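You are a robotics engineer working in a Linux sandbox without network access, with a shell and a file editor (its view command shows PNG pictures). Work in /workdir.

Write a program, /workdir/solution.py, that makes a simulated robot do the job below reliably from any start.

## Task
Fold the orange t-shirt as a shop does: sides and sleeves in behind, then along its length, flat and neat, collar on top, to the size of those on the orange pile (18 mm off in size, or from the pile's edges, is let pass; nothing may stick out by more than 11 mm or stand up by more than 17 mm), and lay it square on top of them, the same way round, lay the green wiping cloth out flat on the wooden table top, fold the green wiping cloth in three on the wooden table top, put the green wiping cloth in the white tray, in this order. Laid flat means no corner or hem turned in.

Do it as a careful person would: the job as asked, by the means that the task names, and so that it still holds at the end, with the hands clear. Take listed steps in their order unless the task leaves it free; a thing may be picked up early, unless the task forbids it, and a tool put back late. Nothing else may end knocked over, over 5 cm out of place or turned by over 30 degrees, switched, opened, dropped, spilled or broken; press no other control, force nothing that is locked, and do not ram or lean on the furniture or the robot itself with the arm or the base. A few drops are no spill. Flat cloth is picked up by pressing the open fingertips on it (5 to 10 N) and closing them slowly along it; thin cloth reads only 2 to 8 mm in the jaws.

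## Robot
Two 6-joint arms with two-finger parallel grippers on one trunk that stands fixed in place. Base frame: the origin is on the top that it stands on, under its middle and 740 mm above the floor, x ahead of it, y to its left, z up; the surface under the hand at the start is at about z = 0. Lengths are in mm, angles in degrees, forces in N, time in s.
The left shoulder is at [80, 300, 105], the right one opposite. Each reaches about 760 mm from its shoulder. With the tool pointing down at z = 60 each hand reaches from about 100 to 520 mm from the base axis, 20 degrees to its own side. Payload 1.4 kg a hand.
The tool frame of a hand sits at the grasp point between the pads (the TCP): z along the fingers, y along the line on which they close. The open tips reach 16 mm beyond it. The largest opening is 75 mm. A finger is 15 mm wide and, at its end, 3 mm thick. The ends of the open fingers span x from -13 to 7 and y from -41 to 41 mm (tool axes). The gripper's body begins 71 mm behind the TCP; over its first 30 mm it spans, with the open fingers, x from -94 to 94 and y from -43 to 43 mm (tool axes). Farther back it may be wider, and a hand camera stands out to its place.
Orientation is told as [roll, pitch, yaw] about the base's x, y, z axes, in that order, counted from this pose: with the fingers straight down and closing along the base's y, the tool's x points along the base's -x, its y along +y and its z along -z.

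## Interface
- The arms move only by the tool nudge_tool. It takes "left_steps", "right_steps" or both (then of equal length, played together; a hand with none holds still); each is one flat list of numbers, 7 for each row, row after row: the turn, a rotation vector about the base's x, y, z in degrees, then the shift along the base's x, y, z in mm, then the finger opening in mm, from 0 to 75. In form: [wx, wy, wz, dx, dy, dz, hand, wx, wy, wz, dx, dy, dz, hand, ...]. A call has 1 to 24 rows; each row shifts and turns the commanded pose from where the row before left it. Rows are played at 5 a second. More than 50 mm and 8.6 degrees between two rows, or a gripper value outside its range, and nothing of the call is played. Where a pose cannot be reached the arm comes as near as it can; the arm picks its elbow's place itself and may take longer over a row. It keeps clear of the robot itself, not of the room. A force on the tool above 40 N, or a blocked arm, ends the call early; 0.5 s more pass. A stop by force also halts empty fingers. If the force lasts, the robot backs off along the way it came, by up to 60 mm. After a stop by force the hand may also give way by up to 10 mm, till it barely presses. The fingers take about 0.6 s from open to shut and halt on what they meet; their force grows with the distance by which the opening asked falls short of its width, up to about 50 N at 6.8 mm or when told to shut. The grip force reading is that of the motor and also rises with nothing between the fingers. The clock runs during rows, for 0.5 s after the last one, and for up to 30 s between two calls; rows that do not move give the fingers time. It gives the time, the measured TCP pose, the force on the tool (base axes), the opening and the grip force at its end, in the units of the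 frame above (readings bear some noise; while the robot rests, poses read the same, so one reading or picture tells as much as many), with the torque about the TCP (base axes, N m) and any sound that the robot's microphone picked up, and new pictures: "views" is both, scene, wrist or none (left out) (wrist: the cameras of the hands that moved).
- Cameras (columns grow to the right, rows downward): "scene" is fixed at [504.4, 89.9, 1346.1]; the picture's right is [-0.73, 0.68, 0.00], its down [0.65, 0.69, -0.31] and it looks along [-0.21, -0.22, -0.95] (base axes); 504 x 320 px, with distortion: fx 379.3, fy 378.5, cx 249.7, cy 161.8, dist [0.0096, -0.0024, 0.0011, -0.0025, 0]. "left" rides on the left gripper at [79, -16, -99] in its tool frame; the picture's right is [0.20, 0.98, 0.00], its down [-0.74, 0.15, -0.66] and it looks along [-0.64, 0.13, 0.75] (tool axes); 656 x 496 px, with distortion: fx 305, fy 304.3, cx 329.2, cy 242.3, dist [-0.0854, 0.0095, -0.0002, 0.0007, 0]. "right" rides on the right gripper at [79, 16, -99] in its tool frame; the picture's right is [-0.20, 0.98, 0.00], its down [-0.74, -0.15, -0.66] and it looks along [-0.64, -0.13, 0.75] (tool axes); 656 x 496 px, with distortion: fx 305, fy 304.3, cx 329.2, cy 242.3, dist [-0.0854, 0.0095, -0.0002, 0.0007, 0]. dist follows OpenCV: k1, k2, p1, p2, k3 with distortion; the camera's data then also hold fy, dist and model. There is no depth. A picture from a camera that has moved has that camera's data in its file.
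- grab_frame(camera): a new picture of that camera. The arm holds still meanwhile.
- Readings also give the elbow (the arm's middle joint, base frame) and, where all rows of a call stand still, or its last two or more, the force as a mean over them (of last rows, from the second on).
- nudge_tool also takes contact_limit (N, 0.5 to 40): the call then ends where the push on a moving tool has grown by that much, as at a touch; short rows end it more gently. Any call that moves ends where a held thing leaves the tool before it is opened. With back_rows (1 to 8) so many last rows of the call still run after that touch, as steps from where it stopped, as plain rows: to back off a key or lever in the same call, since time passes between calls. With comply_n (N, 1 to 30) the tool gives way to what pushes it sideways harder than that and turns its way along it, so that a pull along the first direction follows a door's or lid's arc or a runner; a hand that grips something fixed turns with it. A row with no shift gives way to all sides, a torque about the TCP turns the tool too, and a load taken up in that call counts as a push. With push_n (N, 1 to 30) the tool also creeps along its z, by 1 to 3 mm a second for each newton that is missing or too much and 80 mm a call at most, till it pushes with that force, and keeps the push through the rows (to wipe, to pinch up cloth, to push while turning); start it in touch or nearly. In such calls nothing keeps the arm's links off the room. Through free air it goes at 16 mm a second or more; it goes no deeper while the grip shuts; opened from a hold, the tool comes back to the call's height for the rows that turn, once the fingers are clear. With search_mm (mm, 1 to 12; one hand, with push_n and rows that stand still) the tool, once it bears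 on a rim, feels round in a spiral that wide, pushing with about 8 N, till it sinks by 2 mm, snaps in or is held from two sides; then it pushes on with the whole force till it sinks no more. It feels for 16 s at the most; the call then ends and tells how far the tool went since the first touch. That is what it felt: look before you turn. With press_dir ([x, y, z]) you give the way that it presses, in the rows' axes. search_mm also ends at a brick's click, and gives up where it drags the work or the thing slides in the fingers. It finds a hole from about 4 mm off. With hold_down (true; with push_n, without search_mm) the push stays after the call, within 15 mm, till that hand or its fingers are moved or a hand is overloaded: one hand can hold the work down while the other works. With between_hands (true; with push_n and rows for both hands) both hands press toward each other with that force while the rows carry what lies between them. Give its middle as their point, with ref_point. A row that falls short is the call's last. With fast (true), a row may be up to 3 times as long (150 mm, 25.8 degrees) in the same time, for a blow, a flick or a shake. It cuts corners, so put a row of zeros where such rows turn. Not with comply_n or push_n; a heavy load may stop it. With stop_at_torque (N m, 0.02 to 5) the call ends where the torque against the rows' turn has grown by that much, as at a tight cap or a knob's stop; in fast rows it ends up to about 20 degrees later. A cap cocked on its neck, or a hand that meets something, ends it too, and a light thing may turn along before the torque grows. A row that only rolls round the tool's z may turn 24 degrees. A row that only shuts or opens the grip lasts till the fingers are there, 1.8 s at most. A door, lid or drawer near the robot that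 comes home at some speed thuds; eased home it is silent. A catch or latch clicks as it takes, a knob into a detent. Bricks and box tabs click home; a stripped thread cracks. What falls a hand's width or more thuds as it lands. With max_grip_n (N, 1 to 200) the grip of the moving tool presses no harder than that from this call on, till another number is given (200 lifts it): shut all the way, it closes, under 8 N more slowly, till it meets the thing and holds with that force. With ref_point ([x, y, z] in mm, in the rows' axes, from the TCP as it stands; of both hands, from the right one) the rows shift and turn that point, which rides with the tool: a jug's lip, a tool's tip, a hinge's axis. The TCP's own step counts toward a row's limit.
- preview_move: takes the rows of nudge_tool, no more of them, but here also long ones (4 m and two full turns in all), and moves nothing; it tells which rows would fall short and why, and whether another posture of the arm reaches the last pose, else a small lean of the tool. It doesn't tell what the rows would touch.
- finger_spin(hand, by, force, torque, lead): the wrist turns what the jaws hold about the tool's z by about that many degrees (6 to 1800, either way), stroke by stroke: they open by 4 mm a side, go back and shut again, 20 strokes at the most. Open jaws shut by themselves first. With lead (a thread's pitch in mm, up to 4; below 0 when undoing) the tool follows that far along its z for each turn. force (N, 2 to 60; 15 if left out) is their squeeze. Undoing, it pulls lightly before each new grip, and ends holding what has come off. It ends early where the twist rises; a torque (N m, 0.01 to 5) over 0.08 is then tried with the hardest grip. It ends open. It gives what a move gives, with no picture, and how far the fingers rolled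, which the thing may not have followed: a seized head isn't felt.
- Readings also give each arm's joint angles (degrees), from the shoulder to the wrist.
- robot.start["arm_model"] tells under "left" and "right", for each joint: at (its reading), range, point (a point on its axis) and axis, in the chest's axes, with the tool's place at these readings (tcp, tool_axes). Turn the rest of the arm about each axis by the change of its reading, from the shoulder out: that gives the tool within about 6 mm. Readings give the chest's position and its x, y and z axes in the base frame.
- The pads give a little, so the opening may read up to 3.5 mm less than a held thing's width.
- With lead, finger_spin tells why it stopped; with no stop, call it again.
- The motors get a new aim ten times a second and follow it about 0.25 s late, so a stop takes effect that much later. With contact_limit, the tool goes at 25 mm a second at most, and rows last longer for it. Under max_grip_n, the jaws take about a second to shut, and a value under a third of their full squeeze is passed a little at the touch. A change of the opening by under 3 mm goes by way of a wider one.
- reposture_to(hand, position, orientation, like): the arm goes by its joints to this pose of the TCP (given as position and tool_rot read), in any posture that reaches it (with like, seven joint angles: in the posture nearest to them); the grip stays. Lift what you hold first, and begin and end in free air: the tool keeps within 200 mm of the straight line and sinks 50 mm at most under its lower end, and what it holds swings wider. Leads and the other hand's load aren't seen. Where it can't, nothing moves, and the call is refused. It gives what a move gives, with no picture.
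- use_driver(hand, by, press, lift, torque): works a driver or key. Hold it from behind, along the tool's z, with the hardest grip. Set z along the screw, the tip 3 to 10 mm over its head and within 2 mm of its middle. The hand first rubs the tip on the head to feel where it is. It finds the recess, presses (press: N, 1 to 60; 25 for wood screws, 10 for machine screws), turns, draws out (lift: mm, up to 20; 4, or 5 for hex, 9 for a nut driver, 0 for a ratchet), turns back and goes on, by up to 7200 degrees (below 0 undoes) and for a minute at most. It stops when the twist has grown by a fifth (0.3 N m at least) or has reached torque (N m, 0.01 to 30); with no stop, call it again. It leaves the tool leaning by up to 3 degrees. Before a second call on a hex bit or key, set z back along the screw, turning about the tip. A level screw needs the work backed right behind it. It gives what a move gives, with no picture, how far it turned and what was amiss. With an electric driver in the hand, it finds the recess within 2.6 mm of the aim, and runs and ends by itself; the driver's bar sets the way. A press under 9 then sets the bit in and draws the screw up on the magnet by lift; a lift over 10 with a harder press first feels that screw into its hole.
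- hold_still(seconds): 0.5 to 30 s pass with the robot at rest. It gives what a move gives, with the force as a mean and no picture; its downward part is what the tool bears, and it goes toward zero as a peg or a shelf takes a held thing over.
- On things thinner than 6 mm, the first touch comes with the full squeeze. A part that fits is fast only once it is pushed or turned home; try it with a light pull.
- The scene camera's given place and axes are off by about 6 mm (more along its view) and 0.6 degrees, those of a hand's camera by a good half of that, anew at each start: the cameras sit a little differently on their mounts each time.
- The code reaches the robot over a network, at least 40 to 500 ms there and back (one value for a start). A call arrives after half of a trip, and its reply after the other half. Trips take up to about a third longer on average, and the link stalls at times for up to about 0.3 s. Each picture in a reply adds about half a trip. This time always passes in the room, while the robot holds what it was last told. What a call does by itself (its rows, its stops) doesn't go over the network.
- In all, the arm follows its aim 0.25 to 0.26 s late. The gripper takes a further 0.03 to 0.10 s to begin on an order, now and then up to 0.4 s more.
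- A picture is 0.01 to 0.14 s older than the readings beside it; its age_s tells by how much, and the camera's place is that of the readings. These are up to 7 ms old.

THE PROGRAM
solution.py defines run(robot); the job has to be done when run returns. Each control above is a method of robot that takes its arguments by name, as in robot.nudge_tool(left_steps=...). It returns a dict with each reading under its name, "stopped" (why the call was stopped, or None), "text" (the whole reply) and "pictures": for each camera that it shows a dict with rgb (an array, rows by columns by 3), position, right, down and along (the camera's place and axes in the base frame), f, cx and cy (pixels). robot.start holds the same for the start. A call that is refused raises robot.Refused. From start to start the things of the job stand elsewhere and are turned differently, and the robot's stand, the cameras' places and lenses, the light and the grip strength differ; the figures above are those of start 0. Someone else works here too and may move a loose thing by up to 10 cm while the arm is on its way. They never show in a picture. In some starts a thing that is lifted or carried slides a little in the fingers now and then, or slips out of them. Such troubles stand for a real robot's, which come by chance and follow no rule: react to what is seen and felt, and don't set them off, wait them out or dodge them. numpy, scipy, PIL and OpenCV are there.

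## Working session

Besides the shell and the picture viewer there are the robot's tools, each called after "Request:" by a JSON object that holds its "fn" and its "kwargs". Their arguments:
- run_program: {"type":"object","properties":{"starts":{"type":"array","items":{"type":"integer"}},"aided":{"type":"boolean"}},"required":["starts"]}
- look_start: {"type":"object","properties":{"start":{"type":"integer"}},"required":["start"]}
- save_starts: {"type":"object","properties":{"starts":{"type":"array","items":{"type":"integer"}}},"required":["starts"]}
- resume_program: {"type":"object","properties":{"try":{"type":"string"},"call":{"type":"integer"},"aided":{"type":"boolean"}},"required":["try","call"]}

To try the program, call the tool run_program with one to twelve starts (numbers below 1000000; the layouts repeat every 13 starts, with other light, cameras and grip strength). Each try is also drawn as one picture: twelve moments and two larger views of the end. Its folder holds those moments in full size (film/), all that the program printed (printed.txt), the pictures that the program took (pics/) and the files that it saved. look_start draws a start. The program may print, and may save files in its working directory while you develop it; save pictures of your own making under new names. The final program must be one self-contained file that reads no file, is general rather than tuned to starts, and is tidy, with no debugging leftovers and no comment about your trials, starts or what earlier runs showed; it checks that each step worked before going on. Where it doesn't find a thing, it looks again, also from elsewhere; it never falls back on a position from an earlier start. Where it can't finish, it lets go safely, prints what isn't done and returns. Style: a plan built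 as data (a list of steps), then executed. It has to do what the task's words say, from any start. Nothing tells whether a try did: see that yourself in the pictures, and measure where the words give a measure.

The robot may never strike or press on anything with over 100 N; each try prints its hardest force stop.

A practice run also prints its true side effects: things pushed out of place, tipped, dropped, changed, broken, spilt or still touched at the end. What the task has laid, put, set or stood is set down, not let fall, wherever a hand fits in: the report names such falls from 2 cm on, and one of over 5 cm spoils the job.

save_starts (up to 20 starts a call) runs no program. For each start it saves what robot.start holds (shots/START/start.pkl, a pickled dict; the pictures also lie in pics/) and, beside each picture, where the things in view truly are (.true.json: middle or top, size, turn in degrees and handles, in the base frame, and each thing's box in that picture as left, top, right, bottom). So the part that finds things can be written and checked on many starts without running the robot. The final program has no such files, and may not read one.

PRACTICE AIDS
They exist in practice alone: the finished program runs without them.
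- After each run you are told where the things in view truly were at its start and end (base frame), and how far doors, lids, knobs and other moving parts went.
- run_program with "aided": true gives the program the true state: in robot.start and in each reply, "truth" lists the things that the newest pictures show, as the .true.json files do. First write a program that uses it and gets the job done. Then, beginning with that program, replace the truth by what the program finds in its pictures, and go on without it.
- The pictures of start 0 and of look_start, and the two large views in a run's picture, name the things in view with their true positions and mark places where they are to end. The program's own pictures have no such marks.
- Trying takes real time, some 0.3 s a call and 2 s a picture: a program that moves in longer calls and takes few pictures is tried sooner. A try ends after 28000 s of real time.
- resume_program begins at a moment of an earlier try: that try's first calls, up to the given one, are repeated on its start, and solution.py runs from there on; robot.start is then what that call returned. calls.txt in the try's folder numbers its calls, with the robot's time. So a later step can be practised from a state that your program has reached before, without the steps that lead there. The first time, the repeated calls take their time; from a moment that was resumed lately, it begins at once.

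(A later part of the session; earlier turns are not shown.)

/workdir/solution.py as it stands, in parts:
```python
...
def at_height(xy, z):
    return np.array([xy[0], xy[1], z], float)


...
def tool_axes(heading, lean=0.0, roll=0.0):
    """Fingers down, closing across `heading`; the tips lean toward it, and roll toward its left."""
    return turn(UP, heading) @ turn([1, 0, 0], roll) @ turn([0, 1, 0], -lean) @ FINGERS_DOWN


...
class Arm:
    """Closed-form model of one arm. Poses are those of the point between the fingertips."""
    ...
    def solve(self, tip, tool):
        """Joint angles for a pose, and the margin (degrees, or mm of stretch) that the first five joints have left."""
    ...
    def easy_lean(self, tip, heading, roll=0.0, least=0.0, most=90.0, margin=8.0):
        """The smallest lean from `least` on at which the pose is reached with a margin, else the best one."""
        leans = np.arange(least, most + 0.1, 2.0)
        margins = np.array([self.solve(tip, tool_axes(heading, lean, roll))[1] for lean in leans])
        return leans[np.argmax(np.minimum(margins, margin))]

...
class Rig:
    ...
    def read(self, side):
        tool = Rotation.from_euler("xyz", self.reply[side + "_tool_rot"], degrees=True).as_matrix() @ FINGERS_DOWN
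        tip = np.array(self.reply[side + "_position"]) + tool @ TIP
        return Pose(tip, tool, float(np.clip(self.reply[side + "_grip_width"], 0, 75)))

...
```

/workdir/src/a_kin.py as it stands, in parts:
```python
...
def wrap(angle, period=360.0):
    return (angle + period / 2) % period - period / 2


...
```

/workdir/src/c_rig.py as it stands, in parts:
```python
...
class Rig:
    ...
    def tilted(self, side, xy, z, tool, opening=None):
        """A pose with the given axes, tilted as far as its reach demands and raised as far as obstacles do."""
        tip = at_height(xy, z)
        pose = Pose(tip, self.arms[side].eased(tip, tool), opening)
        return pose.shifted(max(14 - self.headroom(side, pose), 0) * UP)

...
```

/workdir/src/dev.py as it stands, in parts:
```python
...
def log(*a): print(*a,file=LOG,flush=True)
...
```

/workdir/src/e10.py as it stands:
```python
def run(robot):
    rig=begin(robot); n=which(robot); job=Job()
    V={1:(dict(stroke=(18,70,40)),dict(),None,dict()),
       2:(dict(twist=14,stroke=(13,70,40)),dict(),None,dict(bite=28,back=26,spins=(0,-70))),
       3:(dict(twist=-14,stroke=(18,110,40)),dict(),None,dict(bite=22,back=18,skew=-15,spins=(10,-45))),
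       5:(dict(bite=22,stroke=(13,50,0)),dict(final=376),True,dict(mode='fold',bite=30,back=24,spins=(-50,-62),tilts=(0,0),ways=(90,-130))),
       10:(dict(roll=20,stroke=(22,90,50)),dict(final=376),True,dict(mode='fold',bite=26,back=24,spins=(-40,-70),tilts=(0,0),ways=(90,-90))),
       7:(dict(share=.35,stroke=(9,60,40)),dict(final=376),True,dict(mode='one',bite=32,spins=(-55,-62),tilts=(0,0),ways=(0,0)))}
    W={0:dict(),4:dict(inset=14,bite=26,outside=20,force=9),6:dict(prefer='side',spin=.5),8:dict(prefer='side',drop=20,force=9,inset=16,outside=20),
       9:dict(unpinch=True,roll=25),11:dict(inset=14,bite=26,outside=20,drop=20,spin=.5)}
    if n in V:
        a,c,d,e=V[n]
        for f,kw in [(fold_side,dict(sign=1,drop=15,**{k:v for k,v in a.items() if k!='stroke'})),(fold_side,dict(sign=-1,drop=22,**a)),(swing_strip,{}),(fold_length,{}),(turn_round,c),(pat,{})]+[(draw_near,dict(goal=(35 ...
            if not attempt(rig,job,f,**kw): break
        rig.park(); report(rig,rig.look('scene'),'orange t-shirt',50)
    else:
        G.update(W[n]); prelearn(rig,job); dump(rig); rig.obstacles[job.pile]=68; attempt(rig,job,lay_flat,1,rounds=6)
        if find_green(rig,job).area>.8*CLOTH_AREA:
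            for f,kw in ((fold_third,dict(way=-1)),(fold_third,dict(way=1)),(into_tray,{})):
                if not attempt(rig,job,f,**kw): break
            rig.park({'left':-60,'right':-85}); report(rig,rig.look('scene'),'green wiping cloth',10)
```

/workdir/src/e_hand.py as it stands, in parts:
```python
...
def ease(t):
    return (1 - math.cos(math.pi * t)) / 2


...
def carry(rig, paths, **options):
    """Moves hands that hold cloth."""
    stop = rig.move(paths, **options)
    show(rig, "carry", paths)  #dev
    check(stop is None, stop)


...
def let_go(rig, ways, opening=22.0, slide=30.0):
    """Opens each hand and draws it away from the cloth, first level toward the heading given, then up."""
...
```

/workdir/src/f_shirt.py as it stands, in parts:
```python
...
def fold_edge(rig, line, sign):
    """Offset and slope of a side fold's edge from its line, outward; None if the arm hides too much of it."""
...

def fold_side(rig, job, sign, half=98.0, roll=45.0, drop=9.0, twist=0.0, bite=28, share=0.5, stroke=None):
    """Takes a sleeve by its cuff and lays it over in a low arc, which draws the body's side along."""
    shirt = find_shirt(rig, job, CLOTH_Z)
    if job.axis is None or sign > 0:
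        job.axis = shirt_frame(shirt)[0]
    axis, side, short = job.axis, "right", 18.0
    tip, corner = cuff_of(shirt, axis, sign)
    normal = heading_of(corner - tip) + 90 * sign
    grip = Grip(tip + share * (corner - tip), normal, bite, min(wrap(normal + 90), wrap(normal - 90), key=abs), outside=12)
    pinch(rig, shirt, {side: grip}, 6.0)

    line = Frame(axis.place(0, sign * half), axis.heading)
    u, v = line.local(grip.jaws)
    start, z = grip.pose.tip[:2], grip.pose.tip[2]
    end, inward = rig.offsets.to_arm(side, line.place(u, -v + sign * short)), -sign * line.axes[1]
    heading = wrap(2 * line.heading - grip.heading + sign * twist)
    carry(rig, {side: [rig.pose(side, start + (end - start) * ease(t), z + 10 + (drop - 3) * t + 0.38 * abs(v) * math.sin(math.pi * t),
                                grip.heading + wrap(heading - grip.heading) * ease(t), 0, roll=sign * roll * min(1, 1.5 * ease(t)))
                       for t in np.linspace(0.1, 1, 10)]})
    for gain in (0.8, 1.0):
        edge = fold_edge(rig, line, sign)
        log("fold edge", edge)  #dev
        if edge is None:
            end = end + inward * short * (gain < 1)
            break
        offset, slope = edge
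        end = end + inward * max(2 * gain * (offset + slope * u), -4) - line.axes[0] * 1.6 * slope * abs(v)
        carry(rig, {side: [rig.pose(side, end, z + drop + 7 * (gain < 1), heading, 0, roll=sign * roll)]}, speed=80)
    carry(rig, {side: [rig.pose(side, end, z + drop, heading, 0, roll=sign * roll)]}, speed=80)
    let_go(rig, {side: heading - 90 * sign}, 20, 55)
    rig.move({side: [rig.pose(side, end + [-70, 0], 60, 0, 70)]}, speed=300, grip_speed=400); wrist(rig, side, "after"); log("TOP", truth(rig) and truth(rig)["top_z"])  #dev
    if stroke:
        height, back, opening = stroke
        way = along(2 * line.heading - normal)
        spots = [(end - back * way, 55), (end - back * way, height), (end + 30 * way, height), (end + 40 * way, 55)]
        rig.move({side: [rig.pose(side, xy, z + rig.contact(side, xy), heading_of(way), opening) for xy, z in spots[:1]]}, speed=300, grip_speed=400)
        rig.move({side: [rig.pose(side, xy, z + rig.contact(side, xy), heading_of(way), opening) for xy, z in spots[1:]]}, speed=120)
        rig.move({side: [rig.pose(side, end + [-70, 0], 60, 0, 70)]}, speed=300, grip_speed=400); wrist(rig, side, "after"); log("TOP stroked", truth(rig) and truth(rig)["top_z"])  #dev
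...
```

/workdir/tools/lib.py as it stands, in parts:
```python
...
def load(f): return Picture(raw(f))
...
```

```bash
cd /workdir; python - <<'E'
import pickle,numpy as np
S={}; exec(open('/workdir/solution.py').read().split('# ---- development')[0],S); globals().update(S)
st=pickle.load(open('shots/2/start.pkl','rb')); A=Arm('right',st)
for xy in ((355,-235),(305,-228),(355,-278),(305,-275)):
    sg=1 if xy[1]<-250 else -1
    for roll in (20,35,45,55):
        out=[]
        for h in (16,30,44):
            tip=at_height(xy,28); q,m=A.solve(tip,tool_axes(sg*h,0,sg*roll)); out.append((sg*h,round(m),A.easy_lean(tip,sg*h,sg*roll),q.round().tolist()))
        print(xy,roll,*out)
E
```

```text
(355, -235) 20 (-16, 16, np.float64(0.0), [18.0, 27.0, 92.0, 72.0, 106.0, 36.0]) (-30, 12, np.float64(0.0), [15.0, 29.0, 89.0, 76.0, 104.0, 47.0]) (-44, 9, np.float64(0.0), [13.0, 30.0, 88.0, 79.0, 101.0, 58.0])
(355, -235) 35 (-16, 4, np.float64(6.0), [23.0, 38.0, 82.0, 84.0, 116.0, 45.0]) (-30, -3, np.float64(16.0), [19.0, 42.0, 76.0, 91.0, 112.0, 55.0]) (-44, -7, np.float64(34.0), [16.0, 44.0, 72.0, 95.0, 107.0, 64.0])
(355, -235) 45 (-16, -6, np.float64(16.0), [26.0, 46.0, 74.0, 94.0, 122.0, 52.0]) (-30, -13, np.float64(32.0), [22.0, 51.0, 66.0, 101.0, 116.0, 61.0]) (-44, -19, np.float64(62.0), [17.0, 54.0, 60.0, 107.0, 110.0, 69.0])
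(355, -235) 55 (-16, -16, np.float64(28.0), [28.0, 54.0, 66.0, 104.0, 126.0, 59.0]) (-30, -25, np.float64(46.0), [23.0, 61.0, 55.0, 113.0, 119.0, 67.0]) (-44, -32, np.float64(78.0), [19.0, 66.0, 46.0, 120.0, 112.0, 73.0])
(305, -228) 20 (-16, 19, np.float64(0.0), [22.0, 18.0, 105.0, 69.0, 106.0, 40.0]) (-30, 16, np.float64(0.0), [19.0, 20.0, 103.0, 72.0, 103.0, 50.0]) (-44, 13, np.float64(0.0), [16.0, 21.0, 102.0, 75.0, 100.0, 61.0])
(305, -228) 35 (-16, 7, np.float64(2.0), [27.0, 29.0, 96.0, 81.0, 115.0, 49.0]) (-30, 2, np.float64(12.0), [23.0, 32.0, 91.0, 86.0, 110.0, 58.0]) (-44, -1, np.float64(32.0), [19.0, 34.0, 89.0, 89.0, 105.0, 67.0])
(305, -228) 45 (-16, -1, np.float64(16.0), [30.0, 37.0, 89.0, 89.0, 119.0, 56.0]) (-30, -7, np.float64(32.0), [25.0, 41.0, 84.0, 95.0, 114.0, 64.0]) (-44, -11, np.float64(60.0), [21.0, 43.0, 80.0, 99.0, 108.0, 71.0])
(305, -228) 55 (-16, -10, np.float64(30.0), [32.0, 46.0, 83.0, 98.0, 123.0, 63.0]) (-30, -16, np.float64(56.0), [27.0, 50.0, 76.0, 104.0, 116.0, 70.0]) (-44, -20, np.float64(68.0), [22.0, 53.0, 72.0, 108.0, 110.0, 76.0])
(355, -278) 20 (16, 22, np.float64(0.0), [-4.0, 23.0, 99.0, 66.0, 71.0, -21.0]) (30, 17, np.float64(0.0), [-2.0, 26.0, 95.0, 71.0, 73.0, -33.0]) (44, 13, np.float64(0.0), [1.0, 28.0, 92.0, 75.0, 76.0, -45.0])
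(355, -278) 35 (16, 14, np.float64(0.0), [-10.0, 30.0, 93.0, 74.0, 59.0, -31.0]) (30, 6, np.float64(4.0), [-7.0, 36.0, 85.0, 82.0, 63.0, -43.0]) (44, -1, np.float64(12.0), [-4.0, 40.0, 79.0, 89.0, 67.0, -53.0])
(355, -278) 45 (16, 7, np.float64(2.0), [-14.0, 37.0, 88.0, 81.0, 52.0, -39.0]) (30, -3, np.float64(14.0), [-10.0, 43.0, 78.0, 91.0, 57.0, -50.0]) (44, -11, np.float64(28.0), [-6.0, 48.0, 70.0, 99.0, 63.0, -59.0])
(355, -278) 55 (16, -2, np.float64(10.0), [-16.0, 45.0, 83.0, 90.0, 46.0, -48.0]) (30, -13, np.float64(24.0), [-12.0, 52.0, 71.0, 101.0, 53.0, -58.0]) (44, -22, np.float64(42.0), [-8.0, 58.0, 61.0, 110.0, 59.0, -66.0])
(305, -275) 20 (16, 25, np.float64(0.0), [-4.0, 12.0, 112.0, 63.0, 71.0, -22.0]) (30, 21, np.float64(0.0), [-2.0, 15.0, 109.0, 67.0, 73.0, -33.0]) (44, 18, np.float64(0.0), [2.0, 17.0, 106.0, 70.0, 75.0, -44.0])
(305, -275) 35 (16, 18, np.float64(0.0), [-12.0, 21.0, 108.0, 70.0, 59.0, -32.0]) (30, 12, np.float64(0.0), [-8.0, 25.0, 101.0, 76.0, 63.0, -43.0]) (44, 6, np.float64(4.0), [-4.0, 29.0, 97.0, 82.0, 67.0, -53.0])
(305, -275) 45 (16, 12, np.float64(0.0), [-15.0, 28.0, 104.0, 76.0, 53.0, -41.0]) (30, 4, np.float64(6.0), [-11.0, 33.0, 96.0, 84.0, 58.0, -51.0]) (44, -2, np.float64(20.0), [-6.0, 37.0, 90.0, 90.0, 63.0, -59.0])
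(305, -275) 55 (16, 4, np.float64(6.0), [-18.0, 35.0, 99.0, 84.0, 47.0, -50.0]) (30, -5, np.float64(20.0), [-13.0, 41.0, 91.0, 93.0, 53.0, -59.0]) (44, -11, np.float64(38.0), [-8.0, 46.0, 83.0, 99.0, 60.0, -66.0])
```

```bash
cd /workdir; python - <<'E'
p='src/f_shirt.py'; s=open(p).read()
s=s.replace("half=98.0, roll=45.0","half=98.0, roll=25.0")
a=s.index("    carry(rig, {side: [rig.pose(side, start + (end - start) * ease(t)"); b=s.index("    let_go(rig, {side: heading - 90 * sign}")
s=s[:a]+'''
    def pose(xy, height, share=1.0):
        tool = tool_axes(grip.heading + wrap(heading - grip.heading) * share, 0, sign * roll * min(1, 1.5 * share))
        return rig.tilted(side, xy, z + height, tool, 0)

    carry(rig, {side: [pose(start + (end - start) * ease(t), 10 + (drop - 3) * t + 0.38 * abs(v) * math.sin(math.pi * t), ease(t))
                       for t in np.linspace(0.1, 1, 10)]})
    for gain in (0.8, 1.0):
        edge = fold_edge(rig, line, sign)
        log("fold edge", edge)  #dev
        if edge is None:
            end = end + inward * short * (gain < 1)
            break
        offset, slope = edge
        end = end + inward * max(2 * gain * (offset + slope * u), -4) - line.axes[0] * 1.6 * slope * abs(v)
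        carry(rig, {side: [pose(end, drop + 7 * (gain < 1))]}, speed=80)
    carry(rig, {side: [pose(end, drop)]}, speed=80)
'''+s[b:]
open(p,'w').write(s)
p='src/e10.py'; s=open(p).read()
s=s.replace("twist=14","twist=10").replace("twist=-14","twist=-10").replace("dict(bite=22,stroke=(13,50,0))","dict(roll=0,stroke=(13,50,0))").replace("dict(roll=20,stroke=(22,90,50))","dict(roll=15,bite=22,stroke=(22,90,50))")
s=s.replace("dict(final=376),True,dict(mode='one',bite=32,spins=(-55,-62),tilts=(0,0),ways=(0,0)))","dict(),None,dict(bite=30,back=30,drop=12))")
open(p,'w').write(s)
E
tools/build.sh a_kin.py b_cam.py c_rig.py d_see.py e_hand.py f_shirt.py g_green.py dev.py e10.py; for s in 2 7 3 5 10; do python tools/mock.py $s 2>&1 | tail -3;  grep '!!\|SETBACK' /tmp/mock/log.txt | cut -c1-150 | uniq -c | head -24; done
```

```text
built
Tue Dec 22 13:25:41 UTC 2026
clock 135.39999999999995 cpu 5.076642894
      1    !! {'gap': 124}
clock 134.39999999999998 cpu 4.684176952
      1    !! {'gap': 124}
clock 131.89999999999998 cpu 4.91889718
      1    !! {'pileleft': 34}
      1    !! {'pileleft': 31}
clock 140.29999999999993 cpu 5.265251422
      1    !! {'gap': 125}
clock 142.09999999999994 cpu 5.34750662
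      1    !! {'gap': 125}
```

Request:
{"fn": "run_program", "kwargs": {"starts": [1,2,3,5,7,10,0,4,6,8,9,11], "aided": true}}

```text
start 1: the program ran to its end; ended at 150 s after 118 calls; force stops 0; side effects: none; picture: runs/016_start1/film.png
truly, at the start (base frame, mm): orange t-shirt middle [441.0, -249.0, 2.0], its own corners (two of the hem, then the upper outer ends) [[701.0, -67.0, 2.0], [701.0, -431.0, 3.0], [314.0, -524.0, 3.0], [314.0, 26.0, 3.0]], the middle of its top edge [217.0, -249.0, 2.0], 100% lying open; green wiping cloth middle [142.0, -624.0, 16.0], its own corners [[146.0, -738.0, 1.0], [97.0, -679.0, 1.0], [15.0, -573.0, 1.0], [222.0, -669.0, 1.0]], 29% lying open; wooden table top top [340.0, -159.0, 0.0], turned 90.0 degrees; wiper tray top [258.0, 216.0, 4.0], turned -89.0 degrees; white tray middle [258.0, 216.0, 13.0], turned -89.0 degrees; folded orange t-shirt middle [523.0, 164.0, 31.0], turned 100.0 degrees; folded orange t-shirt middle [520.0, 165.0, 10.0], turned 97.0 degrees
truly, at the end (base frame, mm): orange t-shirt middle [497.0, 178.0, 52.0], its own corners (two of the hem, then the upper outer ends) [[392.0, 75.0, 21.0], [350.0, 223.0, 9.0], [417.0, 221.0, 58.0], [434.0, 165.0, 47.0]], the middle of its top edge [420.0, 166.0, 57.0], 30% lying open; green wiping cloth middle [142.0, -624.0, 16.0], its own corners [[146.0, -738.0, 1.0], [97.0, -679.0, 1.0], [15.0, -573.0, 1.0], [222.0, -669.0, 1.0]], 29% lying open; wooden table top top [340.0, -159.0, 0.0], turned 90.0 degrees; wiper tray top [258.0, 216.0, 4.0], turned -89.0 degrees; white tray middle [258.0, 216.0, 13.0], turned -89.0 degrees; folded orange t-shirt middle [521.0, 169.0, 31.0], turned 102.0 degrees; folded orange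 t-shirt middle [520.0, 166.0, 10.0], turned 98.0 degrees

start 2: the program ran to its end; ended at 141 s after 108 calls; force stops 0; side effects: none; picture: runs/016_start2/film.png
truly, at the start (base frame, mm): orange t-shirt middle [441.0, -249.0, 2.0], its own corners (two of the hem, then the upper outer ends) [[701.0, -67.0, 2.0], [701.0, -431.0, 3.0], [314.0, -524.0, 3.0], [314.0, 26.0, 3.0]], the middle of its top edge [217.0, -249.0, 2.0], 100% lying open; green wiping cloth middle [171.0, -631.0, 16.0], its own corners [[224.0, -726.0, 1.0], [159.0, -712.0, 1.0], [66.0, -648.0, 1.0], [236.0, -661.0, 3.0]], 27% lying open; wooden table top top [340.0, -159.0, 0.0], turned 90.0 degrees; wiper tray top [258.0, 222.0, 4.0], turned 109.0 degrees; white tray middle [258.0, 222.0, 13.0], turned 109.0 degrees; folded orange t-shirt middle [573.0, 213.0, 31.0], turned 93.0 degrees; folded orange t-shirt middle [573.0, 219.0, 10.0], turned 91.0 degrees
truly, at the end (base frame, mm): orange t-shirt middle [477.0, -170.0, 13.0], its own corners (two of the hem, then the upper outer ends) [[374.0, -286.0, 6.0], [312.0, -128.0, 7.0], [530.0, -227.0, 10.0], [522.0, -168.0, 12.0]], the middle of its top edge [401.0, -229.0, 6.0], 28% lying open; green wiping cloth middle [171.0, -631.0, 16.0], its own corners [[224.0, -726.0, 1.0], [159.0, -712.0, 1.0], [66.0, -648.0, 1.0], [236.0, -661.0, 3.0]], 27% lying open; wooden table top top [340.0, -159.0, 0.0], turned 90.0 degrees; wiper tray top [258.0, 222.0, 4.0], turned 109.0 degrees; white tray middle [258.0, 222.0, 13.0], turned 109.0 degrees; folded orange t-shirt middle [573.0, 213.0, 31.0], turned 93.0 degrees; folded orange t-shirt middle [573.0, 219.0, 10.0], turned 91.0 degrees

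start 3: the program ran to its end; ended at 205 s after 169 calls; force stops 3, the hardest at 40 N; side effects: none; picture: runs/016_start3/film.png
truly, at the start (base frame, mm): orange t-shirt middle [391.0, -249.0, 2.0], its own corners (two of the hem, then the upper outer ends) [[651.0, -67.0, 2.0], [651.0, -431.0, 3.0], [264.0, -524.0, 3.0], [264.0, 26.0, 3.0]], the middle of its top edge [167.0, -249.0, 2.0], 100% lying open; green wiping cloth middle [98.0, -620.0, 20.0], its own corners [[127.0, -715.0, 5.0], [67.0, -678.0, 1.0], [-25.0, -602.0, 4.0], [180.0, -660.0, 1.0]], 23% lying open; wooden table top top [290.0, -159.0, 0.0], turned 90.0 degrees; wiper tray top [240.0, 226.0, 4.0], turned 90.0 degrees; white tray middle [240.0, 226.0, 13.0], turned 90.0 degrees; folded orange t-shirt middle [515.0, 91.0, 31.0], turned 91.0 degrees; folded orange t-shirt middle [518.0, 99.0, 10.0], turned 89.0 degrees
truly, at the end (base frame, mm): orange t-shirt middle [470.0, -193.0, 12.0], its own corners (two of the hem, then the upper outer ends) [[385.0, -310.0, 6.0], [351.0, -139.0, 6.0], [476.0, -252.0, 11.0], [428.0, -129.0, 19.0]], the middle of its top edge [345.0, -202.0, 3.0], 27% lying open; green wiping cloth middle [98.0, -620.0, 20.0], its own corners [[127.0, -715.0, 5.0], [67.0, -678.0, 1.0], [-25.0, -602.0, 4.0], [180.0, -660.0, 1.0]], 23% lying open; wooden table top top [290.0, -159.0, 0.0], turned 90.0 degrees; wiper tray top [240.0, 226.0, 4.0], turned 90.0 degrees; white tray middle [240.0, 226.0, 13.0], turned 90.0 degrees; folded orange t-shirt middle [530.0, 97.0, 31.0], turned 103.0 degrees; folded orange t-shirt middle [521.0, 100.0, 10.0], turned 99.0 degrees

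start 5: the program ran to its end; ended at 231 s after 161 calls; force stops 0; side effects: none; picture: runs/016_start5/film.png
truly, at the start (base frame, mm): orange t-shirt middle [441.0, -249.0, 2.0], its own corners (two of the hem, then the upper outer ends) [[701.0, -67.0, 2.0], [701.0, -431.0, 3.0], [314.0, -524.0, 3.0], [314.0, 26.0, 3.0]], the middle of its top edge [217.0, -249.0, 2.0], 100% lying open; green wiping cloth middle [137.0, -631.0, 19.0], its own corners [[176.0, -738.0, 6.0], [123.0, -707.0, 1.0], [35.0, -634.0, 1.0], [247.0, -623.0, 1.0]], 27% lying open; wooden table top top [340.0, -159.0, 0.0], turned 90.0 degrees; wiper tray top [290.0, 226.0, 4.0], turned 90.0 degrees; white tray middle [290.0, 226.0, 13.0], turned 90.0 degrees; folded orange t-shirt middle [556.0, 151.0, 31.0], turned 104.0 degrees; folded orange t-shirt middle [554.0, 153.0, 10.0], turned 101.0 degrees
truly, at the end (base frame, mm): orange t-shirt middle [538.0, 154.0, 51.0], its own corners (two of the hem, then the upper outer ends) [[457.0, 81.0, 44.0], [392.0, 220.0, 24.0], [445.0, 150.0, 47.0], [476.0, 153.0, 51.0]], the middle of its top edge [445.0, 91.0, 42.0], 30% lying open; green wiping cloth middle [137.0, -631.0, 19.0], its own corners [[176.0, -738.0, 6.0], [123.0, -707.0, 1.0], [35.0, -634.0, 1.0], [247.0, -623.0, 1.0]], 27% lying open; wooden table top top [340.0, -159.0, 0.0], turned 90.0 degrees; white tray middle [290.0, 226.0, 13.0], turned 90.0 degrees; folded orange t-shirt middle [556.0, 171.0, 31.0], turned 109.0 degrees; folded orange t-shirt middle [554.0, 157.0, 10.0], turned 102.0 degrees

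start 7: the program ran to its end; ended at 150 s after 118 calls; force stops 0; side effects: none; picture: runs/016_start7/film.png
truly, at the start (base frame, mm): orange t-shirt middle [441.0, -249.0, 2.0], its own corners (two of the hem, then the upper outer ends) [[701.0, -67.0, 2.0], [701.0, -431.0, 3.0], [314.0, -524.0, 3.0], [314.0, 26.0, 3.0]], the middle of its top edge [217.0, -249.0, 2.0], 100% lying open; green wiping cloth middle [178.0, -642.0, 19.0], its own corners [[216.0, -750.0, 1.0], [147.0, -708.0, 1.0], [57.0, -626.0, 1.0], [262.0, -684.0, 1.0]], 28% lying open; wooden table top top [340.0, -159.0, 0.0], turned 90.0 degrees; wiper tray top [290.0, 226.0, 4.0], turned 90.0 degrees; white tray middle [290.0, 226.0, 13.0], turned 90.0 degrees; folded orange t-shirt middle [574.0, 187.0, 31.0], turned 94.0 degrees; folded orange t-shirt middle [573.0, 193.0, 10.0], turned 91.0 degrees
truly, at the end (base frame, mm): orange t-shirt middle [540.0, 218.0, 49.0], its own corners (two of the hem, then the upper outer ends) [[438.0, 171.0, 29.0], [391.0, 275.0, 5.0], [507.0, 344.0, 1.0], [523.0, 235.0, 57.0]], the middle of its top edge [457.0, 237.0, 49.0], 29% lying open; green wiping cloth middle [178.0, -642.0, 19.0], its own corners [[216.0, -750.0, 1.0], [147.0, -708.0, 1.0], [57.0, -626.0, 1.0], [262.0, -684.0, 1.0]], 28% lying open; wooden table top top [340.0, -159.0, 0.0], turned 90.0 degrees; wiper tray top [290.0, 226.0, 4.0], turned 90.0 degrees; white tray middle [290.0, 226.0, 13.0], turned 90.0 degrees; folded orange t-shirt middle [574.0, 187.0, 31.0], turned 94.0 degrees

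start 10: the program ran to its end; ended at 251 s after 168 calls; force stops 0; side effects: none; picture: runs/016_start10/film.png
truly, at the start (base frame, mm): orange t-shirt middle [441.0, -249.0, 2.0], its own corners (two of the hem, then the upper outer ends) [[701.0, -67.0, 2.0], [701.0, -431.0, 3.0], [314.0, -524.0, 3.0], [314.0, 26.0, 3.0]], the middle of its top edge [217.0, -249.0, 2.0], 100% lying open; green wiping cloth middle [175.0, -628.0, 16.0], its own corners [[197.0, -733.0, 1.0], [140.0, -693.0, 1.0], [45.0, -611.0, 1.0], [254.0, -658.0, 1.0]], 30% lying open; wooden table top top [340.0, -159.0, 0.0], turned 90.0 degrees; wiper tray top [290.0, 226.0, 4.0], turned 90.0 degrees; white tray middle [290.0, 226.0, 13.0], turned 90.0 degrees; folded orange t-shirt middle [552.0, 226.0, 31.0], turned 97.0 degrees; folded orange t-shirt middle [550.0, 230.0, 10.0], turned 94.0 degrees
truly, at the end (base frame, mm): orange t-shirt middle [394.0, -181.0, 13.0], its own corners (two of the hem, then the upper outer ends) [[285.0, -268.0, 8.0], [302.0, -89.0, 6.0], [405.0, -229.0, 6.0], [372.0, -137.0, 10.0]], the middle of its top edge [269.0, -164.0, 2.0], 26% lying open; green wiping cloth middle [175.0, -628.0, 16.0], its own corners [[197.0, -733.0, 1.0], [140.0, -693.0, 1.0], [45.0, -611.0, 1.0], [254.0, -658.0, 1.0]], 30% lying open; wooden table top top [340.0, -159.0, 0.0], turned 90.0 degrees; wiper tray top [290.0, 226.0, 4.0], turned 90.0 degrees; white tray middle [290.0, 226.0, 13.0], turned 90.0 degrees; folded orange t-shirt middle [552.0, 226.0, 31.0], turned 97.0 degrees

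start 0: the program ran to its end; ended at 195 s after 162 calls; force stops 0; side effects: camp tee on the floor; picture: runs/016_start0/film.png
truly, at the start (base frame, mm): orange t-shirt middle [423.0, -229.0, 2.0], its own corners (two of the hem, then the upper outer ends) [[686.0, -51.0, 2.0], [679.0, -416.0, 3.0], [291.0, -501.0, 3.0], [301.0, 48.0, 3.0]], the middle of its top edge [199.0, -225.0, 2.0], 100% lying open; green wiping cloth middle [230.0, -614.0, 20.0], its own corners [[243.0, -724.0, 3.0], [199.0, -675.0, 1.0], [108.0, -598.0, 4.0], [307.0, -653.0, 1.0]], 28% lying open; wooden table top top [340.0, -159.0, 0.0], turned 90.0 degrees; wiper tray top [265.0, 266.0, 4.0], turned 76.0 degrees; white tray middle [265.0, 266.0, 13.0], turned 76.0 degrees; folded orange t-shirt middle [554.0, 129.0, 31.0], turned 83.0 degrees; folded orange t-shirt middle [557.0, 143.0, 10.0], turned 80.0 degrees
truly, at the end (base frame, mm): orange t-shirt middle [745.0, -223.0, -716.0], its own corners (two of the hem, then the upper outer ends) [[808.0, -212.0, -739.0], [742.0, -397.0, -738.0], [571.0, -302.0, -721.0], [708.0, -234.0, -736.0]], the middle of its top edge [627.0, -129.0, -713.0], 33% lying open; green wiping cloth middle [374.0, -201.0, 3.0], its own corners [[186.0, -89.0, 5.0], [204.0, -320.0, 3.0], [565.0, -318.0, 7.0], [552.0, -71.0, 8.0]], 94% lying open; wooden table top top [340.0, -159.0, 0.0], turned 90.0 degrees; wiper tray top [265.0, 266.0, 4.0], turned 76.0 degrees; white tray middle [265.0, 266.0, 13.0], turned 76.0 degrees; folded orange t-shirt middle [554.0, 129.0, 31.0], turned 83.0 degrees; folded orange t-shirt middle [557.0, 143.0, 10.0], turned 80.0 degrees

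start 4: the program ran to its end; ended at 446 s after 339 calls; force stops 0; side effects: camp tee on the floor; picture: runs/016_start4/film.png
truly, at the start (base frame, mm): orange t-shirt middle [441.0, -249.0, 2.0], its own corners (two of the hem, then the upper outer ends) [[701.0, -67.0, 2.0], [701.0, -431.0, 3.0], [314.0, -524.0, 3.0], [314.0, 26.0, 3.0]], the middle of its top edge [217.0, -249.0, 2.0], 100% lying open; green wiping cloth middle [200.0, -637.0, 19.0], its own corners [[201.0, -751.0, 8.0], [160.0, -697.0, 1.0], [101.0, -624.0, 1.0], [304.0, -678.0, 1.0]], 27% lying open; wooden table top top [340.0, -159.0, 0.0], turned 90.0 degrees; wiper tray top [267.0, 240.0, 4.0], turned -77.0 degrees; white tray middle [267.0, 240.0, 13.0], turned -77.0 degrees; folded orange t-shirt middle [566.0, 133.0, 31.0], turned 94.0 degrees; folded orange t-shirt middle [566.0, 139.0, 10.0], turned 91.0 degrees
truly, at the end (base frame, mm): orange t-shirt middle [835.0, -254.0, -720.0], its own corners (two of the hem, then the upper outer ends) [[1012.0, -240.0, -738.0], [789.0, -360.0, -739.0], [844.0, -326.0, -739.0], [833.0, -264.0, -739.0]], the middle of its top edge [719.0, -199.0, -736.0], 31% lying open; green wiping cloth middle [436.0, -293.0, 5.0], its own corners [[536.0, -488.0, 13.0], [331.0, -397.0, 13.0], [454.0, -86.0, 1.0], [306.0, -238.0, 14.0]], 56% lying open; wooden table top top [340.0, -159.0, 0.0], turned 90.0 degrees; wiper tray top [267.0, 240.0, 4.0], turned -77.0 degrees; white tray middle [267.0, 240.0, 13.0], turned -77.0 degrees; folded orange t-shirt middle [566.0, 133.0, 31.0], turned 94.0 degrees; folded orange t-shirt middle [566.0, 139.0, 10.0], turned 91.0 degrees

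start 6: the program ran to its end; ended at 373 s after 272 calls; force stops 0; side effects: camp tee on the floor; picture: runs/016_start6/film.png
truly, at the start (base frame, mm): orange t-shirt middle [441.0, -249.0, 2.0], its own corners (two of the hem, then the upper outer ends) [[701.0, -67.0, 2.0], [701.0, -431.0, 3.0], [314.0, -524.0, 3.0], [314.0, 26.0, 3.0]], the middle of its top edge [217.0, -249.0, 2.0], 100% lying open; green wiping cloth middle [216.0, -639.0, 17.0], its own corners [[221.0, -756.0, 8.0], [186.0, -708.0, 1.0], [104.0, -635.0, 1.0], [313.0, -668.0, 2.0]], 30% lying open; wooden table top top [340.0, -159.0, 0.0], turned 90.0 degrees; wiper tray top [251.0, 267.0, 4.0], turned -92.0 degrees; white tray middle [251.0, 267.0, 13.0], turned -92.0 degrees; folded orange t-shirt middle [524.0, 190.0, 31.0], turned 86.0 degrees; folded orange t-shirt middle [526.0, 201.0, 10.0], turned 84.0 degrees
truly, at the end (base frame, mm): green wiping cloth middle [459.0, -305.0, 5.0], its own corners [[493.0, -104.0, 10.0], [346.0, -233.0, 1.0], [547.0, -511.0, 23.0], [327.0, -405.0, 7.0]], 59% lying open; wooden table top top [340.0, -159.0, 0.0], turned 90.0 degrees; wiper tray top [251.0, 267.0, 4.0], turned -92.0 degrees; white tray middle [251.0, 267.0, 13.0], turned -92.0 degrees; folded orange t-shirt middle [524.0, 190.0, 31.0], turned 86.0 degrees; folded orange t-shirt middle [526.0, 201.0, 10.0], turned 84.0 degrees

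start 8: the program ran to its end; ended at 368 s after 282 calls; force stops 1, the hardest at 40 N; side effects: camp tee on the floor; picture: runs/016_start8/film.png
truly, at the start (base frame, mm): orange t-shirt middle [401.0, -233.0, 2.0], its own corners (two of the hem, then the upper outer ends) [[662.0, -52.0, 2.0], [659.0, -417.0, 3.0], [272.0, -506.0, 3.0], [276.0, 42.0, 3.0]], the middle of its top edge [177.0, -231.0, 2.0], 100% lying open; green wiping cloth middle [136.0, -647.0, 18.0], its own corners [[155.0, -756.0, 9.0], [110.0, -717.0, 1.0], [3.0, -608.0, 6.0], [206.0, -686.0, 6.0]], 27% lying open; wooden table top top [290.0, -159.0, 0.0], turned 90.0 degrees; wiper tray top [240.0, 226.0, 4.0], turned 90.0 degrees; folded orange t-shirt middle [500.0, 212.0, 31.0], turned 91.0 degrees; folded orange t-shirt middle [502.0, 220.0, 10.0], turned 89.0 degrees; white tray middle [240.0, 226.0, 13.0], turned 90.0 degrees
truly, at the end (base frame, mm): orange t-shirt middle [840.0, -259.0, -722.0], its own corners (two of the hem, then the upper outer ends) [[1001.0, -189.0, -738.0], [808.0, -390.0, -738.0], [801.0, -299.0, -739.0], [871.0, -104.0, -739.0]], the middle of its top edge [694.0, -287.0, -732.0], 34% lying open; green wiping cloth middle [411.0, -246.0, 3.0], its own corners [[254.0, -94.0, 1.0], [474.0, -37.0, 2.0], [579.0, -400.0, 13.0], [376.0, -360.0, 14.0]], 91% lying open; wooden table top top [290.0, -159.0, 0.0], turned 90.0 degrees; wiper tray top [240.0, 226.0, 4.0], turned 90.0 degrees; white tray middle [240.0, 226.0, 13.0], turned 90.0 degrees; folded orange t-shirt middle [500.0, 212.0, 31.0], turned 91.0 degrees; folded orange t-shirt middle [502.0, 220.0, 10.0], turned 89.0 degrees

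start 9: the program ran to its end; ended at 280 s after 227 calls; force stops 0; side effects: camp tee on the floor; picture: runs/016_start9/film.png
truly, at the start (base frame, mm): orange t-shirt middle [391.0, -249.0, 2.0], its own corners (two of the hem, then the upper outer ends) [[651.0, -67.0, 2.0], [651.0, -431.0, 3.0], [264.0, -524.0, 3.0], [264.0, 26.0, 3.0]], the middle of its top edge [167.0, -249.0, 2.0], 100% lying open; green wiping cloth middle [108.0, -633.0, 19.0], its own corners [[140.0, -733.0, 1.0], [83.0, -700.0, 1.0], [9.0, -638.0, 3.0], [177.0, -663.0, 3.0]], 27% lying open; wooden table top top [290.0, -159.0, 0.0], turned 90.0 degrees; wiper tray top [240.0, 226.0, 4.0], turned 90.0 degrees; folded orange t-shirt middle [502.0, 145.0, 31.0], turned 99.0 degrees; white tray middle [240.0, 226.0, 13.0], turned 90.0 degrees; folded orange t-shirt middle [499.0, 147.0, 10.0], turned 97.0 degrees
truly, at the end (base frame, mm): green wiping cloth middle [329.0, -205.0, 3.0], its own corners [[503.0, -68.0, 2.0], [493.0, -283.0, 1.0], [178.0, -334.0, 3.0], [182.0, -139.0, 7.0]], 90% lying open; wooden table top top [290.0, -159.0, 0.0], turned 90.0 degrees; wiper tray top [240.0, 226.0, 4.0], turned 90.0 degrees; white tray middle [240.0, 226.0, 13.0], turned 90.0 degrees; folded orange t-shirt middle [502.0, 145.0, 31.0], turned 99.0 degrees; folded orange t-shirt middle [499.0, 147.0, 10.0], turned 97.0 degrees

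start 11: the program ran to its end; ended at 369 s after 269 calls; force stops 0; side effects: camp tee on the floor; picture: runs/016_start11/film.png
truly, at the start (base frame, mm): orange t-shirt middle [441.0, -249.0, 2.0], its own corners (two of the hem, then the upper outer ends) [[701.0, -67.0, 2.0], [701.0, -431.0, 3.0], [314.0, -524.0, 3.0], [314.0, 26.0, 3.0]], the middle of its top edge [217.0, -249.0, 2.0], 100% lying open; green wiping cloth middle [232.0, -627.0, 16.0], its own corners [[232.0, -738.0, 1.0], [195.0, -689.0, 1.0], [113.0, -564.0, 1.0], [323.0, -657.0, 4.0]], 30% lying open; wooden table top top [340.0, -159.0, 0.0], turned 90.0 degrees; wiper tray top [290.0, 226.0, 4.0], turned 90.0 degrees; white tray middle [290.0, 226.0, 13.0], turned 90.0 degrees; folded orange t-shirt middle [548.0, 145.0, 31.0], turned 94.0 degrees; folded orange t-shirt middle [547.0, 151.0, 10.0], turned 92.0 degrees
truly, at the end (base frame, mm): orange t-shirt middle [802.0, -234.0, -723.0], its own corners (two of the hem, then the upper outer ends) [[931.0, -297.0, -738.0], [828.0, -344.0, -738.0], [846.0, -306.0, -739.0], [920.0, -177.0, -731.0]], the middle of its top edge [700.0, -304.0, -737.0], 32% lying open; green wiping cloth middle [277.0, 177.0, 15.0], its own corners [[278.0, 284.0, 11.0], [305.0, 79.0, 24.0], [282.0, 100.0, 7.0], [224.0, 270.0, 24.0]], 24% lying open; wooden table top top [340.0, -159.0, 0.0], turned 90.0 degrees; wiper tray top [290.0, 226.0, 4.0], turned 90.0 degrees; white tray middle [290.0, 226.0, 13.0], turned 90.0 degrees; folded orange t-shirt middle [548.0, 145.0, 31.0], turned 94.0 degrees; folded orange t-shirt middle [547.0, 151.0, 10.0], turned 92.0 degrees
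```

```bash
cd /workdir; for s in 1 2 3 5 7 10; do echo == $s; grep "TRUTH\|^strip\|^packet\|SETBACK\|TOP\|MISS\|STEP\|^block\|stopped" runs/016_start$s/log.txt | sed -e "s/'own_corners.*'lies_open/lo/; s/{'name.*//; s/err\[[^]]*\]//g; s/rot\[[^]]*\]//g; s/'neck.*//" | cut -c1-190 | grep -v "TRUTH 2 \|STEP fold_side\|STEP swing"; done
```

```text
== 1
TOP 27.0
TRUTH 21 22.4 {'centre': [441.0, -282.0, 4.0], 'top_z': 27.0, lo': 0.76, 
TOP 27.0
TOP stroked 27.0
TRUTH 44 49.4 {'centre': [441.0, -253.0, 7.0], 'top_z': 27.0, lo': 0.5, 
strip [ 210.4 -263.8] 0.4 488 192 near 199 far 760 [[94, 95, 95, 96, 98, 97, 97], [94, 95, 95, 96, 97, 97, 100]]
TRUTH 48 57.9 {'centre': [434.0, -206.0, 7.0], 'top_z': 27.0, lo': 0.52, 
strip [ 215.2 -293.3] 19.8 488 193 near 232 far 652 [[99, 96, 94, 95, 97, 103, 102], [90, 94, 96, 99, 99, 99, 100]]
STEP fold_length {} call 48
TRUTH 49 57.9 {'centre': [434.0, -206.0, 7.0], 'top_z': 27.0, lo': 0.52, 
STEP turn_round {} call 66
TRUTH 68 80.0 {'centre': [577.0, -157.0, 13.0], 'top_z': 45.0, lo': 0.26, 
packet [ 583.6 -161.1] 20.7 246 203
STEP pat {} call 80
TRUTH 82 104.6 {'centre': [466.0, -175.0, 13.0], 'top_z': 43.0, lo': 0.26, 
STEP stack {} call 84
TRUTH 86 114.2 {'centre': [465.0, -175.0, 13.0], 'top_z': 42.0, lo': 0.26, 
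packet [ 457.2 -187.7] 23.3 239 202
block [506.7 175.    7.9] [
TRUTH 118 150.2 {'centre': [497.0, 178.0, 52.0], 'top_z': 93.0, lo': 0.3, 
== 2
TOP 33.0
TRUTH 21 22.3 {'centre': [442.0, -279.0, 5.0], 'top_z': 33.0, lo': 0.76, 
TOP 40.0
TOP stroked 44.0
TRUTH 44 49.2 {'centre': [452.0, -233.0, 9.0], 'top_z': 44.0, lo': 0.48, 
strip [ 203.8 -213.6] -5.2 492 184 near 178 far 761 [[76, 86, 88, 91, 97, 106, 110], [77, 81, 89, 100, 102, 98, 93]]
TRUTH 48 57.9 {'centre': [445.0, -183.0, 9.0], 'top_z': 43.0, lo': 0.49, 
strip [ 207.6 -252.9] 16.7 491 184 near 212 far 650 [[81, 87, 86, 92, 100, 105, 104], [75, 83, 90, 99, 100, 97, 95]]
STEP fold_length {} call 48
TRUTH 49 57.9 {'centre': [445.0, -183.0, 9.0], 'top_z': 43.0, lo': 0.49, 
 57 shut     t=65.9 |l [ 216.1 -217.4   12.9]   F[ 0.3 -3.6  3.6] w4.6 |r [ 272.5 -303.3    4.4]   F[-0.1 -0.3  1.3] w4.8 stopped in row 5 (left hand): the arm was blocked (arm near the othe
 60 held     t=67.2 |l [ 216.5 -217.3   13. ]   F[0.  1.3 1.2] w4.6 |r [ 272.6 -303.4    4.5]   F[1.1 0.3 3.3] w4.8 stopped in row 1 (left hand): the arm was blocked (arm near the other arm)
STEP turn_round {} call 66
TRUTH 70 81.1 {'centre': [607.0, -138.0, 14.0], 'top_z': 39.0, lo': 0.28, 
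packet [ 617.9 -135.9] 13.7 251 203
STEP pat {} call 82
TRUTH 84 105.7 {'centre': [477.0, -170.0, 14.0], 'top_z': 45.0, lo': 0.28, 
STEP stack {'bite': 28, 'back': 26, 'spins': (0, -70)} call 86
TRUTH 88 115.2 {'centre': [477.0, -170.0, 13.0], 'top_z': 43.0, lo': 0.28, 
packet [ 441.2 -171.1] 22.9 254 202
block [548.5 246.5   0.2] [
SETBACK the cloth is not where it was seen
STEP stack {'bite': 28, 'back': 26, 'spins': (0, -70)} call 96
TRUTH 98 128.0 {'centre': [477.0, -170.0, 13.0], 'top_z': 43.0, lo': 0.28, 
packet [ 440.9 -171.3] 23.1 254 202
block [545.8 245.2   1. ] [
SETBACK the cloth is not where it was seen
TRUTH 108 140.4 {'centre': [477.0, -170.0, 13.0], 'top_z': 43.0, lo': 0.28, 
== 3
TOP 29.0
TRUTH 21 22.8 {'centre': [392.0, -282.0, 5.0], 'top_z': 29.0, lo': 0.76, 
TOP 37.0
TOP stroked 35.0
TRUTH 44 50.9 {'centre': [393.0, -253.0, 8.0], 'top_z': 35.0, lo': 0.5, 
strip [ 173.4 -243.6] -0.6 498 193 near 157 far 732 [[92, 93, 94, 94, 99, 102, 103], [82, 89, 97, 100, 99, 100, 101]]
TRUTH 48 59.5 {'centre': [406.0, -210.0, 7.0], 'top_z': 35.0, lo': 0.51, 
strip [ 191.4 -255.1] 12.9 499 196 near 195 far 665 [[92, 94, 96, 97, 101, 107, 107], [83, 91, 98, 101, 102, 105, 106]]
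STEP fold_length {} call 48
TRUTH 49 59.5 {'centre': [406.0, -210.0, 7.0], 'top_z': 35.0, lo': 0.51, 
STEP turn_round {} call 66
TRUTH 70 83.5 {'centre': [573.0, -190.0, 13.0], 'top_z': 43.0, lo': 0.27, 
packet [ 595.4 -176.6] 19.2 248 218
STEP pat {} call 82
TRUTH 84 108.4 {'centre': [464.0, -185.0, 13.0], 'top_z': 40.0, lo': 0.27, 
STEP stack {'bite': 22, 'back': 18, 'skew': -15, 'spins': (10, -45)} call 86
TRUTH 88 118.3 {'centre': [464.0, -185.0, 12.0], 'top_z': 39.0, lo': 0.27, 
packet [ 470.1 -185. ] 20.2 256 215
block [527.3 109.3   6.5] [
MISS ['left']
111 shut     t=142.1 |l [526.1 -63.7   6.2]   F[0.3 0.6 1.5] w0.0 stopped in row 6 (left hand): the force on the tool passed its limit at 40 N (the readings are from after the stop); the com
MISS ['left']
120 shut     t=151.4 |l [527.7 -68.7   6.2]   F[ 0.5 -1.   0.8] w0.1 stopped in row 6 (left hand): the force on the tool passed its limit at 40 N (the readings are from after the stop); the 
MISS ['left']
SETBACK the fingers shut on nothing
STEP stack {'bite': 22, 'back': 18, 'skew': -15, 'spins': (10, -45)} call 125
TRUTH 128 160.7 {'centre': [468.0, -190.0, 12.0], 'top_z': 37.0, lo': 0.27, 
packet [ 474.5 -189.2] 15.1 257 217
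block [528.8 109.3   6.9] [
141 shut     t=174.8 |l [530.1 -68.    6.2]   F[0.5 0.2 0.9] w0.1 |r [ 586.2 -253.    14.9]   F[-0.5 -0.4  1.7] w2.7 stopped in row 5 (left hand): the force on the tool passed its limit at 4
MISS ['left']
MISS ['left']
MISS ['left']
SETBACK the fingers shut on nothing
TRUTH 169 204.8 {'centre': [470.0, -193.0, 12.0], 'top_z': 37.0, lo': 0.27, 
== 5
TOP 30.0
TRUTH 21 23.9 {'centre': [441.0, -281.0, 5.0], 'top_z': 30.0, lo': 0.77, 
TOP 31.0
TOP stroked 35.0
TRUTH 44 57.2 {'centre': [442.0, -251.0, 8.0], 'top_z': 35.0, lo': 0.51, 
strip [ 221.6 -244.2] -0.4 494 194 near 205 far 765 [[95, 97, 96, 98, 99, 99, 96], [95, 97, 97, 98, 97, 99, 100]]
TRUTH 48 66.7 {'centre': [434.0, -203.0, 7.0], 'top_z': 35.0, lo': 0.52, 
strip [ 226.4 -273.2] 19.1 489 198 near 239 far 654 [[97, 98, 94, 99, 104, 104, 101], [94, 97, 99, 101, 101, 103, 105]]
STEP fold_length {} call 48
TRUTH 49 66.7 {'centre': [434.0, -203.0, 7.0], 'top_z': 35.0, lo': 0.52, 
STEP turn_round {'final': 376} call 66
TRUTH 68 89.9 {'centre': [574.0, -154.0, 13.0], 'top_z': 36.0, lo': 0.27, 
packet [ 593.1 -147.9] 18.5 247 212
STEP pat {} call 80
TRUTH 82 119.8 {'centre': [459.0, -174.0, 12.0], 'top_z': 37.0, lo': 0.26, 
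STEP draw_near {'goal': (385, 0)} call 84
TRUTH 86 130.0 {'centre': [459.0, -174.0, 12.0], 'top_z': 37.0, lo': 0.26, 
STEP stack {'mode': 'fold', 'bite': 30, 'back': 24, 'spins': (-50, -62), 'tilts': (0, 0), 'ways': (90, -130)} call 88
TRUTH 90 138.0 {'centre': [390.0, -178.0, 12.0], 'top_z': 37.0, lo': 0.27, 
packet [ 393.  -172.7] 0.2 243 209
block [558.2 163.1  17.1] [
MISS ['left']
MISS ['left']
MISS ['left']
SETBACK the fingers shut on nothing
STEP stack {'mode': 'fold', 'bite': 30, 'back': 24, 'spins': (-50, -62), 'tilts': (0, 0), 'ways': (90, -130)} call 127
TRUTH 129 192.4 {'centre': [390.0, -184.0, 12.0], 'top_z': 37.0, lo': 0.27, 
packet [ 393.7 -177.6] -4.8 240 209
block [559.4 163.7  18.2] [
TRUTH 161 231.1 {'centre': [538.0, 154.0, 51.0], 'top_z': 75.0, lo': 0.3, 
== 7
TOP 30.0
TRUTH 21 22.1 {'centre': [442.0, -281.0, 5.0], 'top_z': 30.0, lo': 0.77, 
TOP 35.0
TOP stroked 38.0
TRUTH 44 48.1 {'centre': [445.0, -248.0, 8.0], 'top_z': 38.0, lo': 0.5, 
strip [ 212.1 -245.4] -2.0 497 192 near 194 far 771 [[87, 91, 93, 94, 101, 106, 106], [83, 87, 95, 100, 101, 101, 101]]
TRUTH 48 58.2 {'centre': [437.0, -195.0, 8.0], 'top_z': 38.0, lo': 0.51, 
strip [ 218.5 -279.7] 19.8 492 195 near 233 far 650 [[90, 95, 92, 97, 104, 104, 100], [81, 89, 97, 102, 102, 102, 102]]
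STEP fold_length {} call 48
TRUTH 49 58.2 {'centre': [437.0, -195.0, 8.0], 'top_z': 38.0, lo': 0.51, 
STEP turn_round {} call 66
TRUTH 68 79.8 {'centre': [581.0, -160.0, 14.0], 'top_z': 50.0, lo': 0.27, 
packet [ 589.6 -158.5] 28.8 239 217
STEP pat {} call 80
TRUTH 82 103.3 {'centre': [465.0, -165.0, 14.0], 'top_z': 45.0, lo': 0.26, 
STEP stack {'bite': 30, 'back': 30, 'drop': 12} call 84
TRUTH 86 112.9 {'centre': [465.0, -165.0, 13.0], 'top_z': 40.0, lo': 0.26, 
packet [ 464.2 -182.2] 29.3 243 152
block [552.5 205.4  -2. ] [
TRUTH 118 149.4 {'centre': [540.0, 218.0, 49.0], 'top_z': 98.0, lo': 0.29, 
== 10
TOP 27.0
TRUTH 21 25.6 {'centre': [441.0, -279.0, 5.0], 'top_z': 27.0, lo': 0.78, 
TOP 39.0
TOP stroked 40.0
TRUTH 44 55.8 {'centre': [443.0, -250.0, 8.0], 'top_z': 40.0, lo': 0.52, 
strip [ 231.7 -238.6] -0.3 492 196 near 215 far 767 [[95, 95, 95, 100, 100, 103, 103], [79, 91, 99, 102, 102, 101, 101]]
TRUTH 48 65.6 {'centre': [435.0, -193.0, 8.0], 'top_z': 40.0, lo': 0.52, 
strip [ 239.4 -268.6] 21.8 491 198 near 254 far 646 [[96, 97, 95, 101, 104, 104, 103], [80, 91, 100, 104, 101, 104, 105]]
STEP fold_length {} call 48
TRUTH 49 65.6 {'centre': [435.0, -193.0, 8.0], 'top_z': 40.0, lo': 0.52, 
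STEP turn_round {'final': 376} call 66
TRUTH 68 90.3 {'centre': [579.0, -138.0, 14.0], 'top_z': 40.0, lo': 0.28, 
packet [ 610.9 -123. ] 22.3 252 208
STEP pat {} call 80
TRUTH 82 116.2 {'centre': [458.0, -172.0, 13.0], 'top_z': 39.0, lo': 0.26, 
STEP draw_near {'goal': (385, 0)} call 84
TRUTH 86 126.5 {'centre': [458.0, -172.0, 13.0], 'top_z': 39.0, lo': 0.26, 
STEP stack {'mode': 'fold', 'bite': 26, 'back': 24, 'spins': (-40, -70), 'tilts': (0, 0), 'ways': (90, -90)} call 88
TRUTH 90 135.0 {'centre': [396.0, -173.0, 13.0], 'top_z': 39.0, lo': 0.27, 
packet [ 402.8 -164. ] 2.7 250 207
block [548.8 237.3  -3.1] [
MISS ['left']
MISS ['left']
MISS ['left']
SETBACK the fingers shut on nothing
STEP stack {'mode': 'fold', 'bite': 26, 'back': 24, 'spins': (-40, -70), 'tilts': (0, 0), 'ways': (90, -90)} call 127
TRUTH 129 190.9 {'centre': [396.0, -178.0, 13.0], 'top_z': 41.0, lo': 0.27, 
packet [ 404.4 -168.7] -2.7 244 207
block [550.3 237.6  -3.6] [
MISS ['left']
MISS ['left']
MISS ['left']
SETBACK the fingers shut on nothing
TRUTH 168 250.4 {'centre': [394.0, -181.0, 13.0], 'top_z': 39.0, lo': 0.26, 
```

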